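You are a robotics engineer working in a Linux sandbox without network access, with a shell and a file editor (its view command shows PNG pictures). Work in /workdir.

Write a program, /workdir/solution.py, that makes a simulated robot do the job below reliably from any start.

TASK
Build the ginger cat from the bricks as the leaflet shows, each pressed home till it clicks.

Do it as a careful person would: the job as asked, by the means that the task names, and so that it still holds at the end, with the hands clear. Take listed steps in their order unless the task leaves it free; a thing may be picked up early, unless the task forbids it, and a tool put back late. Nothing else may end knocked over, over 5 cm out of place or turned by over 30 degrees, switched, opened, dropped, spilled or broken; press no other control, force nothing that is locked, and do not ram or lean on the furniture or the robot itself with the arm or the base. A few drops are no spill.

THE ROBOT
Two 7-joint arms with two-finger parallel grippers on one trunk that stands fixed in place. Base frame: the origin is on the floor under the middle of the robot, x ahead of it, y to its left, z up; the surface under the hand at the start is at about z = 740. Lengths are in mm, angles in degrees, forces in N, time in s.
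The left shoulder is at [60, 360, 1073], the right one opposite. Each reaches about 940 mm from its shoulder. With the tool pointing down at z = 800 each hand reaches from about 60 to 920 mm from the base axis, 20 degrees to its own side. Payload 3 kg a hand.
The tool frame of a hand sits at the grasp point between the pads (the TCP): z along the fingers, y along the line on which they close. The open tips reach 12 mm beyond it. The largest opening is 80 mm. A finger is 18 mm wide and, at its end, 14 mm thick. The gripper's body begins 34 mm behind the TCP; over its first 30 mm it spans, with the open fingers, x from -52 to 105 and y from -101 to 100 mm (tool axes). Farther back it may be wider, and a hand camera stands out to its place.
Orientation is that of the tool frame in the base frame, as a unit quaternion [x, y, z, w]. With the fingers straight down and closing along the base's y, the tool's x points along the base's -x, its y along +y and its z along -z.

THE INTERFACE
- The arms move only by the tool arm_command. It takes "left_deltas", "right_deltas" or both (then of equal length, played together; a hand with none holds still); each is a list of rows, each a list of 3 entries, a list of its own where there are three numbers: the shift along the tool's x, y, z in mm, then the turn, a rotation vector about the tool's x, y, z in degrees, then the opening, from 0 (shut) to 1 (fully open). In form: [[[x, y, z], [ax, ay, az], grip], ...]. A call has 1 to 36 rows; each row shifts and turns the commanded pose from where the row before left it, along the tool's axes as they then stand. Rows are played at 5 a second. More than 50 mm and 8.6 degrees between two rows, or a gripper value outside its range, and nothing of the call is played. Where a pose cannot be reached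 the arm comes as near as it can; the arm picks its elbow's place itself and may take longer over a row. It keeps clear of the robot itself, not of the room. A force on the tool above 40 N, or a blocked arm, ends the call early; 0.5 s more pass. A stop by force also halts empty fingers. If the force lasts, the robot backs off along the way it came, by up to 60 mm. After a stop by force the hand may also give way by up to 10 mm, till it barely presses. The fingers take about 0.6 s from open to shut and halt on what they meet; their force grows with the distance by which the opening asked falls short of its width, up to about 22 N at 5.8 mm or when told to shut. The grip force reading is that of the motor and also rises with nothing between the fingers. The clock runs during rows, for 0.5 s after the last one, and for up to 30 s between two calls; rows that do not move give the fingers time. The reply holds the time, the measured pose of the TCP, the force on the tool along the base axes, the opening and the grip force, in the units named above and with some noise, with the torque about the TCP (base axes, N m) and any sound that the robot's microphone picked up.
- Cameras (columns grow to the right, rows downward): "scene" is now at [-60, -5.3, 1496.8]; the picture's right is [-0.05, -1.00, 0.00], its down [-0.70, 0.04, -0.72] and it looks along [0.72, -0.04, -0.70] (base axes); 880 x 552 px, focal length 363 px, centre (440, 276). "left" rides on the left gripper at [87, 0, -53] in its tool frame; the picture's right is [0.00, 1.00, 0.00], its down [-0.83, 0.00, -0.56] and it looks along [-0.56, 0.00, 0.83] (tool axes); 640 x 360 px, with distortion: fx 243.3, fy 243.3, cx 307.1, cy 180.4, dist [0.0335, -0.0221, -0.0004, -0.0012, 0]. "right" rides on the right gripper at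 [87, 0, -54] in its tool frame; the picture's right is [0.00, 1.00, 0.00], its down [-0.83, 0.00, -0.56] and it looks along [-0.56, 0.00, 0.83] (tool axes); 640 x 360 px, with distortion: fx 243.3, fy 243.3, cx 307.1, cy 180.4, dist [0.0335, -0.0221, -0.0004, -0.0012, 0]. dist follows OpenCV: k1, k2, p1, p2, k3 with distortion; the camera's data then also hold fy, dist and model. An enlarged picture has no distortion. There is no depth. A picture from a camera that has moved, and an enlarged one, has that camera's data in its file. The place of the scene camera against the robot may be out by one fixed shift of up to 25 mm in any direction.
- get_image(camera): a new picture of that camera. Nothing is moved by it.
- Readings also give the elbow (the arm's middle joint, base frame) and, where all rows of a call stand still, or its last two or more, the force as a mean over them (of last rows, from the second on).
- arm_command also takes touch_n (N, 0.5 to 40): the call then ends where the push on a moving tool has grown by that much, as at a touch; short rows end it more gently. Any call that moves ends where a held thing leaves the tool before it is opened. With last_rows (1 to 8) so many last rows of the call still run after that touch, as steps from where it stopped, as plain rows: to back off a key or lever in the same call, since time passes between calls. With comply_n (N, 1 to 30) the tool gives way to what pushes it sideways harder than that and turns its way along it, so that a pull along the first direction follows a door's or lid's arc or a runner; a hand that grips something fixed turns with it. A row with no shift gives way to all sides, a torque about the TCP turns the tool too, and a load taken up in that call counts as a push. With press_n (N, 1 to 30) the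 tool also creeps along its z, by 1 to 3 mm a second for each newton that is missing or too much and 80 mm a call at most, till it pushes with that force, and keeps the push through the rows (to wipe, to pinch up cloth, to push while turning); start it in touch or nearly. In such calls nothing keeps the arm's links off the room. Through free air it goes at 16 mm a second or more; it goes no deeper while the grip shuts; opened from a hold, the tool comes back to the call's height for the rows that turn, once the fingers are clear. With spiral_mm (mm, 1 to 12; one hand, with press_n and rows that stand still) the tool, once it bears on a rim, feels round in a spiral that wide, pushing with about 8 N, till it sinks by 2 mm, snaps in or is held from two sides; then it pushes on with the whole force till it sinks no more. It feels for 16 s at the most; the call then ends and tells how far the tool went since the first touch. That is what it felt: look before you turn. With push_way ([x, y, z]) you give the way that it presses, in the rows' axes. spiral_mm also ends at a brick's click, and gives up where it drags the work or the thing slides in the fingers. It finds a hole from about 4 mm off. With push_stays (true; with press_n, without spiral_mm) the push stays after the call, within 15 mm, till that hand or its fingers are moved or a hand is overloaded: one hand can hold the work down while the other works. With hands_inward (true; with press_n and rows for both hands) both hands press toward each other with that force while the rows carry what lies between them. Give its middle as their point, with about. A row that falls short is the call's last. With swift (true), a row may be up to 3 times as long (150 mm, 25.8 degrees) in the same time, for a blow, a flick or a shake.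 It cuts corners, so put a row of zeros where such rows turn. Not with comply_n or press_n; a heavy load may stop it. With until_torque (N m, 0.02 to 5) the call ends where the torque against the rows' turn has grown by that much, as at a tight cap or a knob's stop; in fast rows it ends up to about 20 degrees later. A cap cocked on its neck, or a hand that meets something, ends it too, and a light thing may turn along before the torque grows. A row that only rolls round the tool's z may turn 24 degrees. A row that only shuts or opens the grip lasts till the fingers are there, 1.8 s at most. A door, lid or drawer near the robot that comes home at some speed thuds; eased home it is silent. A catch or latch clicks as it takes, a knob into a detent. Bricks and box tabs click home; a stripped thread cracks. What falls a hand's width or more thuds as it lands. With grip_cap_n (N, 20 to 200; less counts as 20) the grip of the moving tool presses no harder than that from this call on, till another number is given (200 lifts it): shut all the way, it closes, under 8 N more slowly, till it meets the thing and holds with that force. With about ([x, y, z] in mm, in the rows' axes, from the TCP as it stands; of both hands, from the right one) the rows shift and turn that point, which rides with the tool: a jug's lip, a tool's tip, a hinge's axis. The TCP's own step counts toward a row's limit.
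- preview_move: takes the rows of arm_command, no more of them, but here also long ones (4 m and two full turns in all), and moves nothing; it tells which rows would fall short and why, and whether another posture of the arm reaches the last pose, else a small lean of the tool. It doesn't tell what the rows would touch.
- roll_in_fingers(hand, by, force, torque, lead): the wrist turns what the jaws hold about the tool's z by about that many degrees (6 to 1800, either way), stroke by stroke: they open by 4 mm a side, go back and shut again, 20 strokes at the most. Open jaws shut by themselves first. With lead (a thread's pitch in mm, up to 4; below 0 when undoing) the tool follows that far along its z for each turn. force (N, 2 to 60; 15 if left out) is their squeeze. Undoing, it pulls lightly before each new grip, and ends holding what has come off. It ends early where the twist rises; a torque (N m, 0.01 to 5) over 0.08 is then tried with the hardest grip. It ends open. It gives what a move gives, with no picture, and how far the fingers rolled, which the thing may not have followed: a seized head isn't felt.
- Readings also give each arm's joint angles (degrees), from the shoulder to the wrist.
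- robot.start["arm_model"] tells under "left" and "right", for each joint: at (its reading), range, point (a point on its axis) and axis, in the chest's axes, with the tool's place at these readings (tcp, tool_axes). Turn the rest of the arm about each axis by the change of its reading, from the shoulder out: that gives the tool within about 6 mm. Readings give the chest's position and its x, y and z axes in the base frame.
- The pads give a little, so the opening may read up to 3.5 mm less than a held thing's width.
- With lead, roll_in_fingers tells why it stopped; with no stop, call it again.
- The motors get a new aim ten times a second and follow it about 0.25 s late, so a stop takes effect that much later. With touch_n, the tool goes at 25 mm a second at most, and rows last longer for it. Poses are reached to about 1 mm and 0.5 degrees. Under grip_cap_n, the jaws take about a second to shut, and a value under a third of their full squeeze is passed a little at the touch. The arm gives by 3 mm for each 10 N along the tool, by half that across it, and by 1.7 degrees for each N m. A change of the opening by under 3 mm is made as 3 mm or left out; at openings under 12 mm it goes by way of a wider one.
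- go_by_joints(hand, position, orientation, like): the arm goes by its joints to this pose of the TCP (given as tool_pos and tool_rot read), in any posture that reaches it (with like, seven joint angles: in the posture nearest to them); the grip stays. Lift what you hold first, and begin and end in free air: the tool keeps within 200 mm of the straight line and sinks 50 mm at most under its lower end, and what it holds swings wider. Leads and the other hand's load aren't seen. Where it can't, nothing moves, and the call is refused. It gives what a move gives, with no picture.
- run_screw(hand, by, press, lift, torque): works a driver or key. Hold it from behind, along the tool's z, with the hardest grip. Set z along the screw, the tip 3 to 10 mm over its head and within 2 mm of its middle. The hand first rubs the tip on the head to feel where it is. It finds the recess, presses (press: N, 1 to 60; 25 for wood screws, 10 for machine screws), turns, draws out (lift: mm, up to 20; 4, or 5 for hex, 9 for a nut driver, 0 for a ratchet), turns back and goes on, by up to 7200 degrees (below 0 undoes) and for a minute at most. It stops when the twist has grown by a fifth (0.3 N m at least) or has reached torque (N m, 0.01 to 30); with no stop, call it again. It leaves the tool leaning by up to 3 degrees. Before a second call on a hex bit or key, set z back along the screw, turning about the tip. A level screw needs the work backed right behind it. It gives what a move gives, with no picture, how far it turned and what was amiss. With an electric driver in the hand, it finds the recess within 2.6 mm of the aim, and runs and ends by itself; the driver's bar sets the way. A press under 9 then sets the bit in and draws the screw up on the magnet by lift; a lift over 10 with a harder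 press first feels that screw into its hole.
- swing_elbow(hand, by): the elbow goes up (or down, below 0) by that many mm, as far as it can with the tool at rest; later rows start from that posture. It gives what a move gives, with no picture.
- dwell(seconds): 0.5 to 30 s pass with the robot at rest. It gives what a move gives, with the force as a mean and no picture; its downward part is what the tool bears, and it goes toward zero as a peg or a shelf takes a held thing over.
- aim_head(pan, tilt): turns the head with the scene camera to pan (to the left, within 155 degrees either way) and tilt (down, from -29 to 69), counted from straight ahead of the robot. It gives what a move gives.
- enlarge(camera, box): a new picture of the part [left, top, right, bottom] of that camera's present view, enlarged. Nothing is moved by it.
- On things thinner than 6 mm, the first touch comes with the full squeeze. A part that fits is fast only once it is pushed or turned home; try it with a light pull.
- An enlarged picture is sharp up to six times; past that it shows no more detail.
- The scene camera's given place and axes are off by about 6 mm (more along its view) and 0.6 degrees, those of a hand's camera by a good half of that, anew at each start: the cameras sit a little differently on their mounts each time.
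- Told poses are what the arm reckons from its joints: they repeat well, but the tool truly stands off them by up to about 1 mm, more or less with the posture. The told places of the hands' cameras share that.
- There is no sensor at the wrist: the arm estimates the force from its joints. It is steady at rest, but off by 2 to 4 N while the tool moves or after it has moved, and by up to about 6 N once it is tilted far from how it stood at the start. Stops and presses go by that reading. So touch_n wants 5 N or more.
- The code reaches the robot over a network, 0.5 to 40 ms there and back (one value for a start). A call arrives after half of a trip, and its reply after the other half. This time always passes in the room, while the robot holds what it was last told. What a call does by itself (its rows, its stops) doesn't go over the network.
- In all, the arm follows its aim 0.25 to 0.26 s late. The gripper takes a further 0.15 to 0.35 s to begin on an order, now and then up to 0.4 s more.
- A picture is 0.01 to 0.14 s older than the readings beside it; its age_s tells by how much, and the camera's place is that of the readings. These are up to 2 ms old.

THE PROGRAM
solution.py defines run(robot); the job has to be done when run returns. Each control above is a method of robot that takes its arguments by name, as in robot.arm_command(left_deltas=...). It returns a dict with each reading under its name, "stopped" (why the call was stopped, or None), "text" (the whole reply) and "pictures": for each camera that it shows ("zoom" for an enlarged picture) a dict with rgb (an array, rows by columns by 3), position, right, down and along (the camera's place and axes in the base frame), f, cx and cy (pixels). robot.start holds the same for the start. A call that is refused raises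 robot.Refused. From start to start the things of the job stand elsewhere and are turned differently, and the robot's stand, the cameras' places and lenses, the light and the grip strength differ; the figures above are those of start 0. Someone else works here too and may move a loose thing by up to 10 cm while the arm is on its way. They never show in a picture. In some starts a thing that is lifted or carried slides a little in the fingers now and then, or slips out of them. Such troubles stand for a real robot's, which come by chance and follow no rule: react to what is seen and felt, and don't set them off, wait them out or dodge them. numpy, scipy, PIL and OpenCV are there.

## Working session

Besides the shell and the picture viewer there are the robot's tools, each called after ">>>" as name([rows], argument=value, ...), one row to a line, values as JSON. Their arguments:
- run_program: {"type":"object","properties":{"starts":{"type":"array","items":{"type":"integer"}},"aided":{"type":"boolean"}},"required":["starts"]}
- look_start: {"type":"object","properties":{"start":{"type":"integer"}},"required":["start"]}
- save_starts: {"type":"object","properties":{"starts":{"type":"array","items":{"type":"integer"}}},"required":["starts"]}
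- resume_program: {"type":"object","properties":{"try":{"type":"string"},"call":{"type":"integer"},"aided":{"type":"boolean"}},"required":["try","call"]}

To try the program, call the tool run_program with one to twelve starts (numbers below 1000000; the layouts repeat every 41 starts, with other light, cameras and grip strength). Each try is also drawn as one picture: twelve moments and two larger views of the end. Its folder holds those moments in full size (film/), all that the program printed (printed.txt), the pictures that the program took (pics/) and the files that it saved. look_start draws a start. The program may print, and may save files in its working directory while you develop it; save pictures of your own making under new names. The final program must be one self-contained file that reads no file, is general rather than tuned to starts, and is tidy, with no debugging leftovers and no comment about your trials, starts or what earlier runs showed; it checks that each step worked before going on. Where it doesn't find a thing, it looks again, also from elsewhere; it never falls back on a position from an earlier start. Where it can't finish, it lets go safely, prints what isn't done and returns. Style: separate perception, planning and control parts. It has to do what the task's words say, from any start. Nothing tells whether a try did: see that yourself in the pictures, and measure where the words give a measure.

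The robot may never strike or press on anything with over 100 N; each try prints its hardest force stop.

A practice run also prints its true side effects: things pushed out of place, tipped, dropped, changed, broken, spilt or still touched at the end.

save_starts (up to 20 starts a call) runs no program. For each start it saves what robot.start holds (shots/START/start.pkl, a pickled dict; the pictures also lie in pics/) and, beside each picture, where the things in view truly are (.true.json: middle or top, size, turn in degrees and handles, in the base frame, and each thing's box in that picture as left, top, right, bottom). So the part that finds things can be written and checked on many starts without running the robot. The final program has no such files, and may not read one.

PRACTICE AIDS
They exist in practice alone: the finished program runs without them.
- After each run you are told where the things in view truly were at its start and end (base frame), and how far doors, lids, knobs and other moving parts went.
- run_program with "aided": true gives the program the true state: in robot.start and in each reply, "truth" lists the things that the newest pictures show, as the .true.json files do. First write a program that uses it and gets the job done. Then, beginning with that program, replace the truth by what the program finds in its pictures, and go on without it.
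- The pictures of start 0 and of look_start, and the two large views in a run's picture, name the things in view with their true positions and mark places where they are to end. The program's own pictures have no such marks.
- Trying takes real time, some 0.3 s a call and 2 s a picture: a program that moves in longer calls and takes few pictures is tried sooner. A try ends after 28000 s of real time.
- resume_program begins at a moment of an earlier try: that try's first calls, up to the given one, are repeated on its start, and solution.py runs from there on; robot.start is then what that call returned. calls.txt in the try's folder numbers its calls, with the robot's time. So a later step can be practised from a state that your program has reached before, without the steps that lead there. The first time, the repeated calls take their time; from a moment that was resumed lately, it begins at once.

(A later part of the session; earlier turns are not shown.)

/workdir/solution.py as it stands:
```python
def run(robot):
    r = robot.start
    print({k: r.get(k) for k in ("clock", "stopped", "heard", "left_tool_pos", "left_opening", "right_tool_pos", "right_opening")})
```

>>> resume_program(try="039_start40", call=41)

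```text
start 40: the program ran to its end; ended at 71 s after 0 calls; force stops 0; side effects: none; picture: runs/040_start40/film.png
truly, at the start (base frame, mm): green base plate middle [762.0, -139.0, 745.0], turned -119.0 degrees; white two-by-two brick middle [727.0, -274.0, 752.0], turned 77.0 degrees; white two-by-two brick middle [721.0, -385.0, 752.0], turned -82.0 degrees; orange two-by-two brick middle [629.0, -475.0, 752.0], turned -117.0 degrees; orange two-by-two brick middle [752.0, 18.0, 752.0], turned -54.0 degrees; orange two-by-six brick middle [824.0, -371.0, 752.0], turned 80.0 degrees; orange two-by-three brick middle [644.0, -15.0, 752.0], turned -84.0 degrees; brown two-by-two brick middle [780.0, -283.0, 752.0], turned -96.0 degrees; white two-by-two brick middle [614.0, -324.0, 752.0], turned 65.0 degrees; orange two-by-two building tile middle [648.0, -395.0, 743.0], turned 66.0 degrees; red two-by-two building plate middle [743.0, -333.0, 745.0], turned -92.0 degrees; brown one-by-two brick middle [628.0, -254.0, 752.0], turned -78.0 degrees; white two-by-four brick middle [723.0, 188.0, 752.0], turned -102.0 degrees; orange one-by-two brick middle [608.0, 98.0, 752.0], turned -66.0 degrees; orange two-by-two brick middle [874.0, 52.0, 752.0], turned 76.0 degrees; green one-by-two brick middle [649.0, 131.0, 752.0], turned -90.0 degrees
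truly, at the end (base frame, mm): green base plate middle [762.0, -139.0, 745.0], turned -119.0 degrees; white two-by-two brick middle [727.0, -274.0, 752.0], turned 77.0 degrees; white two-by-two brick middle [721.0, -385.0, 752.0], turned -82.0 degrees; orange two-by-two brick middle [629.0, -475.0, 752.0], turned -117.0 degrees; orange two-by-two brick middle [752.0, 18.0, 752.0], turned -54.0 degrees; orange two-by-six brick middle [824.0, -371.0, 752.0], turned 80.0 degrees; orange two-by-three brick middle [644.0, -15.0, 752.0], turned -84.0 degrees; brown two-by-two brick middle [780.0, -283.0, 752.0], turned -96.0 degrees; white two-by-two brick middle [614.0, -324.0, 752.0], turned 65.0 degrees; orange two-by-two building tile middle [648.0, -395.0, 743.0], turned 66.0 degrees; red two-by-two building plate middle [743.0, -333.0, 745.0], turned -92.0 degrees; brown one-by-two brick middle [628.0, -254.0, 752.0], turned -78.0 degrees; white two-by-four brick middle [723.0, 188.0, 752.0], turned -102.0 degrees; orange one-by-two brick middle [608.0, 98.0, 752.0], turned -66.0 degrees; orange two-by-two brick middle [645.0, -73.0, 752.0], turned 124.0 degrees; green one-by-two brick middle [649.0, 131.0, 752.0], turned -90.0 degrees
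{'clock': 71.4, 'stopped': 'stopped in row 14 (left hand): the held thing left the tool; the commanded pose is now the measured one', 'heard': None, 'left_tool_pos': [664.5, -101.4, 807.5], 'left_opening': 0.0, 'right_tool_pos': [569.6, -520.0, 979.7], 'right_opening': 80.0}
```

>>> resume_program(try="039_start266", call=166)

```text
start 266: the program ran to its end; ended at 297 s after 0 calls; force stops 0; side effects: none; picture: runs/041_start266/film.png
truly, at the start (base frame, mm): green base plate middle [742.0, -82.0, 745.0], turned -120.0 degrees; white two-by-two brick middle [709.0, -256.0, 752.0], turned 78.0 degrees; white two-by-two brick middle [737.0, -414.0, 752.0], turned -80.0 degrees; orange two-by-two brick middle [662.0, -501.0, 752.0], turned -115.0 degrees; orange two-by-two brick middle [868.0, 77.0, 752.0], turned -111.0 degrees; orange two-by-six brick middle [810.0, -354.0, 752.0], turned 98.0 degrees; orange two-by-three brick middle [696.0, 117.0, 752.0], turned -104.0 degrees; brown two-by-two brick middle [785.0, -231.0, 752.0], turned -73.0 degrees; white two-by-two brick middle [591.0, -254.0, 752.0], turned 106.0 degrees; orange two-by-two building tile middle [598.0, -337.0, 743.0], turned 65.0 degrees; red two-by-two building plate middle [724.0, -310.0, 745.0], turned -82.0 degrees; brown one-by-two brick middle [651.0, -296.0, 752.0], turned -111.0 degrees; white two-by-four brick middle [596.0, 93.0, 752.0], turned -68.0 degrees; orange one-by-two brick middle [761.0, 58.0, 752.0], turned -116.0 degrees; orange two-by-two brick middle [761.0, 164.0, 752.0], turned 80.0 degrees; green one-by-two brick middle [606.0, 26.0, 752.0], turned -89.0 degrees
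truly, at the end (base frame, mm): green base plate middle [735.0, -81.0, 745.0], turned -119.0 degrees; white two-by-two brick middle [751.0, -53.0, 758.0], turned 61.0 degrees; white two-by-two brick middle [720.0, -109.0, 816.0], turned -119.0 degrees; orange two-by-two brick middle [720.0, -109.0, 777.0], turned -119.0 degrees; orange two-by-two brick middle [751.0, -53.0, 777.0], turned -119.0 degrees; orange two-by-six brick middle [735.0, -81.0, 797.0], turned 61.0 degrees; orange two-by-three brick middle [656.0, 157.0, 752.0], turned -112.0 degrees; brown two-by-two brick middle [735.0, -81.0, 816.0], turned -29.0 degrees; white two-by-two brick middle [720.0, -109.0, 758.0], turned 151.0 degrees; orange two-by-two building tile middle [598.0, -337.0, 743.0], turned 65.0 degrees; red two-by-two building plate middle [724.0, -310.0, 745.0], turned -82.0 degrees; brown one-by-two brick middle [651.0, -296.0, 752.0], turned -111.0 degrees; white two-by-four brick middle [596.0, 93.0, 752.0], turned -68.0 degrees; orange one-by-two brick middle [761.0, 58.0, 752.0], turned -116.0 degrees; orange two-by-two brick middle [761.0, 164.0, 752.0], turned 80.0 degrees; green one-by-two brick middle [606.0, 26.0, 752.0], turned -89.0 degrees
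{'clock': 296.6, 'stopped': None, 'heard': None, 'left_tool_pos': [570.8, 519.9, 980.9], 'left_opening': 44.1, 'right_tool_pos': [694.1, 108.9, 759.0], 'right_opening': 0.0}
```

>>> resume_program(try="039_start266", call=209)

```text
start 266: the program ran to its end; ended at 372 s after 0 calls; force stops 0; side effects: brick cat is still touched; picture: runs/042_start266/film.png
truly, at the start (base frame, mm): green base plate middle [742.0, -82.0, 745.0], turned -120.0 degrees; white two-by-two brick middle [709.0, -256.0, 752.0], turned 78.0 degrees; white two-by-two brick middle [737.0, -414.0, 752.0], turned -80.0 degrees; orange two-by-two brick middle [662.0, -501.0, 752.0], turned -115.0 degrees; orange two-by-two brick middle [868.0, 77.0, 752.0], turned -111.0 degrees; orange two-by-six brick middle [810.0, -354.0, 752.0], turned 98.0 degrees; orange two-by-three brick middle [696.0, 117.0, 752.0], turned -104.0 degrees; brown two-by-two brick middle [785.0, -231.0, 752.0], turned -73.0 degrees; white two-by-two brick middle [591.0, -254.0, 752.0], turned 106.0 degrees; orange two-by-two building tile middle [598.0, -337.0, 743.0], turned 65.0 degrees; red two-by-two building plate middle [724.0, -310.0, 745.0], turned -82.0 degrees; brown one-by-two brick middle [651.0, -296.0, 752.0], turned -111.0 degrees; white two-by-four brick middle [596.0, 93.0, 752.0], turned -68.0 degrees; orange one-by-two brick middle [761.0, 58.0, 752.0], turned -116.0 degrees; orange two-by-two brick middle [761.0, 164.0, 752.0], turned 80.0 degrees; green one-by-two brick middle [606.0, 26.0, 752.0], turned -89.0 degrees
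truly, at the end (base frame, mm): green base plate middle [733.0, -81.0, 745.0], turned -119.0 degrees; white two-by-two brick middle [748.0, -53.0, 758.0], turned 61.0 degrees; white two-by-two brick middle [718.0, -109.0, 816.0], turned -119.0 degrees; orange two-by-two brick middle [718.0, -109.0, 777.0], turned -119.0 degrees; orange two-by-two brick middle [748.0, -53.0, 777.0], turned -119.0 degrees; orange two-by-six brick middle [733.0, -81.0, 797.0], turned 61.0 degrees; orange two-by-three brick middle [752.0, -46.0, 816.0], turned -119.0 degrees; brown two-by-two brick middle [733.0, -81.0, 816.0], turned -29.0 degrees; white two-by-two brick middle [718.0, -109.0, 758.0], turned 151.0 degrees; orange two-by-two building tile middle [678.0, -34.0, 838.0], turned 62.0 degrees; red two-by-two building plate middle [718.0, -109.0, 829.0], turned -119.0 degrees; brown one-by-two brick middle [651.0, -296.0, 752.0], turned -111.0 degrees; white two-by-four brick middle [596.0, 93.0, 752.0], turned -68.0 degrees; orange one-by-two brick middle [761.0, 58.0, 752.0], turned -116.0 degrees; orange two-by-two brick middle [761.0, 164.0, 752.0], turned 80.0 degrees; green one-by-two brick middle [606.0, 26.0, 752.0], turned -89.0 degrees
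{'clock': 371.8, 'stopped': None, 'heard': None, 'left_tool_pos': [570.8, 519.9, 980.9], 'left_opening': 44.1, 'right_tool_pos': [678.1, -33.8, 848.9], 'right_opening': 30.7}
```

>>> resume_program(try="039_start1004", call=294)

```text
start 1004: the program ran to its end; ended at 528 s after 0 calls; force stops 0; side effects: none; picture: runs/043_start1004/film.png
truly, at the start (base frame, mm): green base plate middle [742.0, -82.0, 745.0], turned -120.0 degrees; white two-by-two brick middle [709.0, -256.0, 752.0], turned 78.0 degrees; white two-by-two brick middle [737.0, -414.0, 752.0], turned -80.0 degrees; orange two-by-two brick middle [662.0, -501.0, 752.0], turned -115.0 degrees; orange two-by-two brick middle [868.0, 77.0, 752.0], turned -111.0 degrees; orange two-by-six brick middle [810.0, -354.0, 752.0], turned 98.0 degrees; orange two-by-three brick middle [697.0, 117.0, 752.0], turned -104.0 degrees; brown two-by-two brick middle [785.0, -231.0, 752.0], turned -73.0 degrees; white two-by-two brick middle [591.0, -254.0, 752.0], turned 106.0 degrees; orange two-by-two building tile middle [598.0, -338.0, 743.0], turned 65.0 degrees; red two-by-two building plate middle [724.0, -311.0, 745.0], turned -82.0 degrees; brown one-by-two brick middle [651.0, -296.0, 752.0], turned -111.0 degrees; white two-by-four brick middle [596.0, 92.0, 752.0], turned -68.0 degrees; orange one-by-two brick middle [761.0, 58.0, 752.0], turned -116.0 degrees; orange two-by-two brick middle [761.0, 164.0, 752.0], turned 80.0 degrees; green one-by-two brick middle [606.0, 25.0, 752.0], turned -89.0 degrees
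truly, at the end (base frame, mm): green base plate middle [733.0, -81.0, 745.0], turned -119.0 degrees; white two-by-two brick middle [748.0, -53.0, 758.0], turned 61.0 degrees; white two-by-two brick middle [718.0, -109.0, 816.0], turned -119.0 degrees; orange two-by-two brick middle [718.0, -109.0, 777.0], turned -119.0 degrees; orange two-by-two brick middle [748.0, -53.0, 777.0], turned -119.0 degrees; orange two-by-six brick middle [733.0, -81.0, 797.0], turned 61.0 degrees; orange two-by-three brick middle [752.0, -46.0, 816.0], turned -119.0 degrees; brown two-by-two brick middle [733.0, -81.0, 816.0], turned -29.0 degrees; white two-by-two brick middle [718.0, -109.0, 758.0], turned 151.0 degrees; orange two-by-two building tile middle [741.0, -67.0, 826.0], turned 61.0 degrees; red two-by-two building plate middle [718.0, -109.0, 829.0], turned -119.0 degrees; brown one-by-two brick middle [760.0, -32.0, 835.0], turned -29.0 degrees; white two-by-four brick middle [718.0, -109.0, 841.0], turned -119.0 degrees; orange one-by-two brick middle [641.0, 107.0, 752.0], turned -159.0 degrees; orange two-by-two brick middle [718.0, -109.0, 861.0], turned 61.0 degrees; green one-by-two brick middle [606.0, 25.0, 752.0], turned -89.0 degrees
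{'clock': 528.2, 'stopped': None, 'heard': None, 'left_tool_pos': [570.1, 519.2, 982.0], 'left_opening': 28.1, 'right_tool_pos': [676.0, 54.3, 758.4], 'right_opening': 0.0}
```

>>> resume_program(try="038_start35", call=372)

```text
start 35: the program ran to its end; ended at 680 s after 0 calls; force stops 0; side effects: none; picture: runs/044_start35/film.png
truly, at the start (base frame, mm): green base plate middle [701.0, -84.0, 745.0], turned -124.0 degrees; white two-by-two brick middle [716.0, -257.0, 752.0], turned 85.0 degrees; white two-by-two brick middle [863.0, -402.0, 752.0], turned -73.0 degrees; orange two-by-two brick middle [583.0, -339.0, 752.0], turned -96.0 degrees; orange two-by-two brick middle [877.0, -11.0, 752.0], turned -84.0 degrees; orange two-by-six brick middle [780.0, -368.0, 752.0], turned 88.0 degrees; orange two-by-three brick middle [712.0, 111.0, 752.0], turned -82.0 degrees; brown two-by-two brick middle [835.0, -224.0, 752.0], turned -110.0 degrees; white two-by-two brick middle [596.0, -273.0, 752.0], turned 59.0 degrees; orange two-by-two building tile middle [658.0, -436.0, 743.0], turned 56.0 degrees; red two-by-two building plate middle [701.0, -315.0, 745.0], turned -108.0 degrees; brown one-by-two brick middle [600.0, -217.0, 752.0], turned -86.0 degrees; white two-by-four brick middle [734.0, 184.0, 752.0], turned -88.0 degrees; orange one-by-two brick middle [574.0, 38.0, 752.0], turned -106.0 degrees; orange two-by-two brick middle [803.0, 59.0, 752.0], turned 93.0 degrees; green one-by-two brick middle [596.0, 100.0, 752.0], turned -96.0 degrees
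truly, at the end (base frame, mm): green base plate middle [684.0, -86.0, 745.0], turned -123.0 degrees; white two-by-two brick middle [702.0, -59.0, 758.0], turned 57.0 degrees; white two-by-two brick middle [667.0, -113.0, 816.0], turned -33.0 degrees; orange two-by-two brick middle [667.0, -113.0, 777.0], turned -123.0 degrees; orange two-by-two brick middle [702.0, -59.0, 777.0], turned -123.0 degrees; orange two-by-six brick middle [685.0, -86.0, 797.0], turned 57.0 degrees; orange two-by-three brick middle [706.0, -52.0, 816.0], turned -123.0 degrees; brown two-by-two brick middle [685.0, -86.0, 816.0], turned -123.0 degrees; white two-by-two brick middle [667.0, -113.0, 758.0], turned 57.0 degrees; orange two-by-two building tile middle [693.0, -72.0, 827.0], turned 57.0 degrees; red two-by-two building plate middle [667.0, -113.0, 829.0], turned -123.0 degrees; brown one-by-two brick middle [715.0, -38.0, 835.0], turned -33.0 degrees; white two-by-four brick middle [667.0, -113.0, 841.0], turned -123.0 degrees; orange one-by-two brick middle [715.0, -38.0, 854.0], turned -33.0 degrees; orange two-by-two brick middle [667.0, -113.0, 861.0], turned 57.0 degrees; green one-by-two brick middle [680.0, -92.0, 861.0], turned -33.0 degrees
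{'clock': 680.0, 'stopped': None, 'heard': None, 'left_tool_pos': [568.7, 520.1, 979.9], 'left_opening': 28.1, 'right_tool_pos': [637.5, 146.6, 758.6], 'right_opening': 0.0}
```

>>> resume_program(try="038_start33", call=428)

```text
start 33: the program ran to its end; ended at 794 s after 0 calls; force stops 0; side effects: none; picture: runs/045_start33/film.png
truly, at the start (base frame, mm): green base plate middle [737.0, -128.0, 745.0], turned -76.0 degrees; white two-by-two brick middle [706.0, -258.0, 752.0], turned 86.0 degrees; white two-by-two brick middle [725.0, -405.0, 752.0], turned -98.0 degrees; orange two-by-two brick middle [724.0, -463.0, 752.0], turned -68.0 degrees; orange two-by-two brick middle [772.0, 103.0, 752.0], turned -78.0 degrees; orange two-by-six brick middle [785.0, -369.0, 752.0], turned 82.0 degrees; orange two-by-three brick middle [709.0, 56.0, 752.0], turned -92.0 degrees; brown two-by-two brick middle [790.0, -251.0, 752.0], turned -82.0 degrees; white two-by-two brick middle [603.0, -278.0, 752.0], turned 108.0 degrees; orange two-by-two building tile middle [589.0, -334.0, 743.0], turned 69.0 degrees; red two-by-two building plate middle [726.0, -342.0, 745.0], turned -113.0 degrees; brown one-by-two brick middle [636.0, -170.0, 752.0], turned -88.0 degrees; white two-by-four brick middle [722.0, 172.0, 752.0], turned -81.0 degrees; orange one-by-two brick middle [662.0, 83.0, 752.0], turned -98.0 degrees; orange two-by-two brick middle [783.0, 175.0, 752.0], turned 85.0 degrees; green one-by-two brick middle [596.0, 53.0, 752.0], turned -108.0 degrees
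truly, at the end (base frame, mm): green base plate middle [725.0, -127.0, 745.0], turned -76.0 degrees; white two-by-two brick middle [717.0, -96.0, 758.0], turned 104.0 degrees; white two-by-two brick middle [732.0, -158.0, 816.0], turned -77.0 degrees; orange two-by-two brick middle [717.0, -96.0, 777.0], turned 14.0 degrees; orange two-by-two brick middle [732.0, -158.0, 777.0], turned -76.0 degrees; orange two-by-six brick middle [725.0, -127.0, 797.0], turned 103.0 degrees; orange two-by-three brick middle [715.0, -88.0, 816.0], turned -77.0 degrees; brown two-by-two brick middle [724.0, -127.0, 816.0], turned -77.0 degrees; white two-by-two brick middle [732.0, -158.0, 758.0], turned -166.0 degrees; orange two-by-two building tile middle [721.0, -111.0, 827.0], turned 103.0 degrees; red two-by-two building plate middle [732.0, -158.0, 829.0], turned -77.0 degrees; brown one-by-two brick middle [711.0, -72.0, 835.0], turned 13.0 degrees; white two-by-four brick middle [732.0, -158.0, 841.0], turned -77.0 degrees; orange one-by-two brick middle [711.0, -72.0, 854.0], turned 13.0 degrees; orange two-by-two brick middle [732.0, -158.0, 861.0], turned 103.0 degrees; green one-by-two brick middle [726.0, -135.0, 861.0], turned 13.0 degrees
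{'clock': 793.5, 'stopped': 'stopped in row 6 (right hand): the held thing left the tool; the commanded pose is now the measured one', 'heard': None, 'left_tool_pos': [569.7, 520.2, 979.7], 'left_opening': 43.7, 'right_tool_pos': [823.5, -419.6, 848.9], 'right_opening': 0.0}
```

```bash
cd /workdir; cp /tmp/final_v2.py solution.py; md5sum solution.py runs/038_start32/solution.py runs/039_start1004/solution.py; python3 -c "import solution; print(solution.run)"
```

```text
fd0efcfbb8ea2e300b9cf53f36915c14  solution.py
fd0efcfbb8ea2e300b9cf53f36915c14  runs/038_start32/solution.py
fd0efcfbb8ea2e300b9cf53f36915c14  runs/039_start1004/solution.py
<function run at 0x7f1fdced07c0>
```

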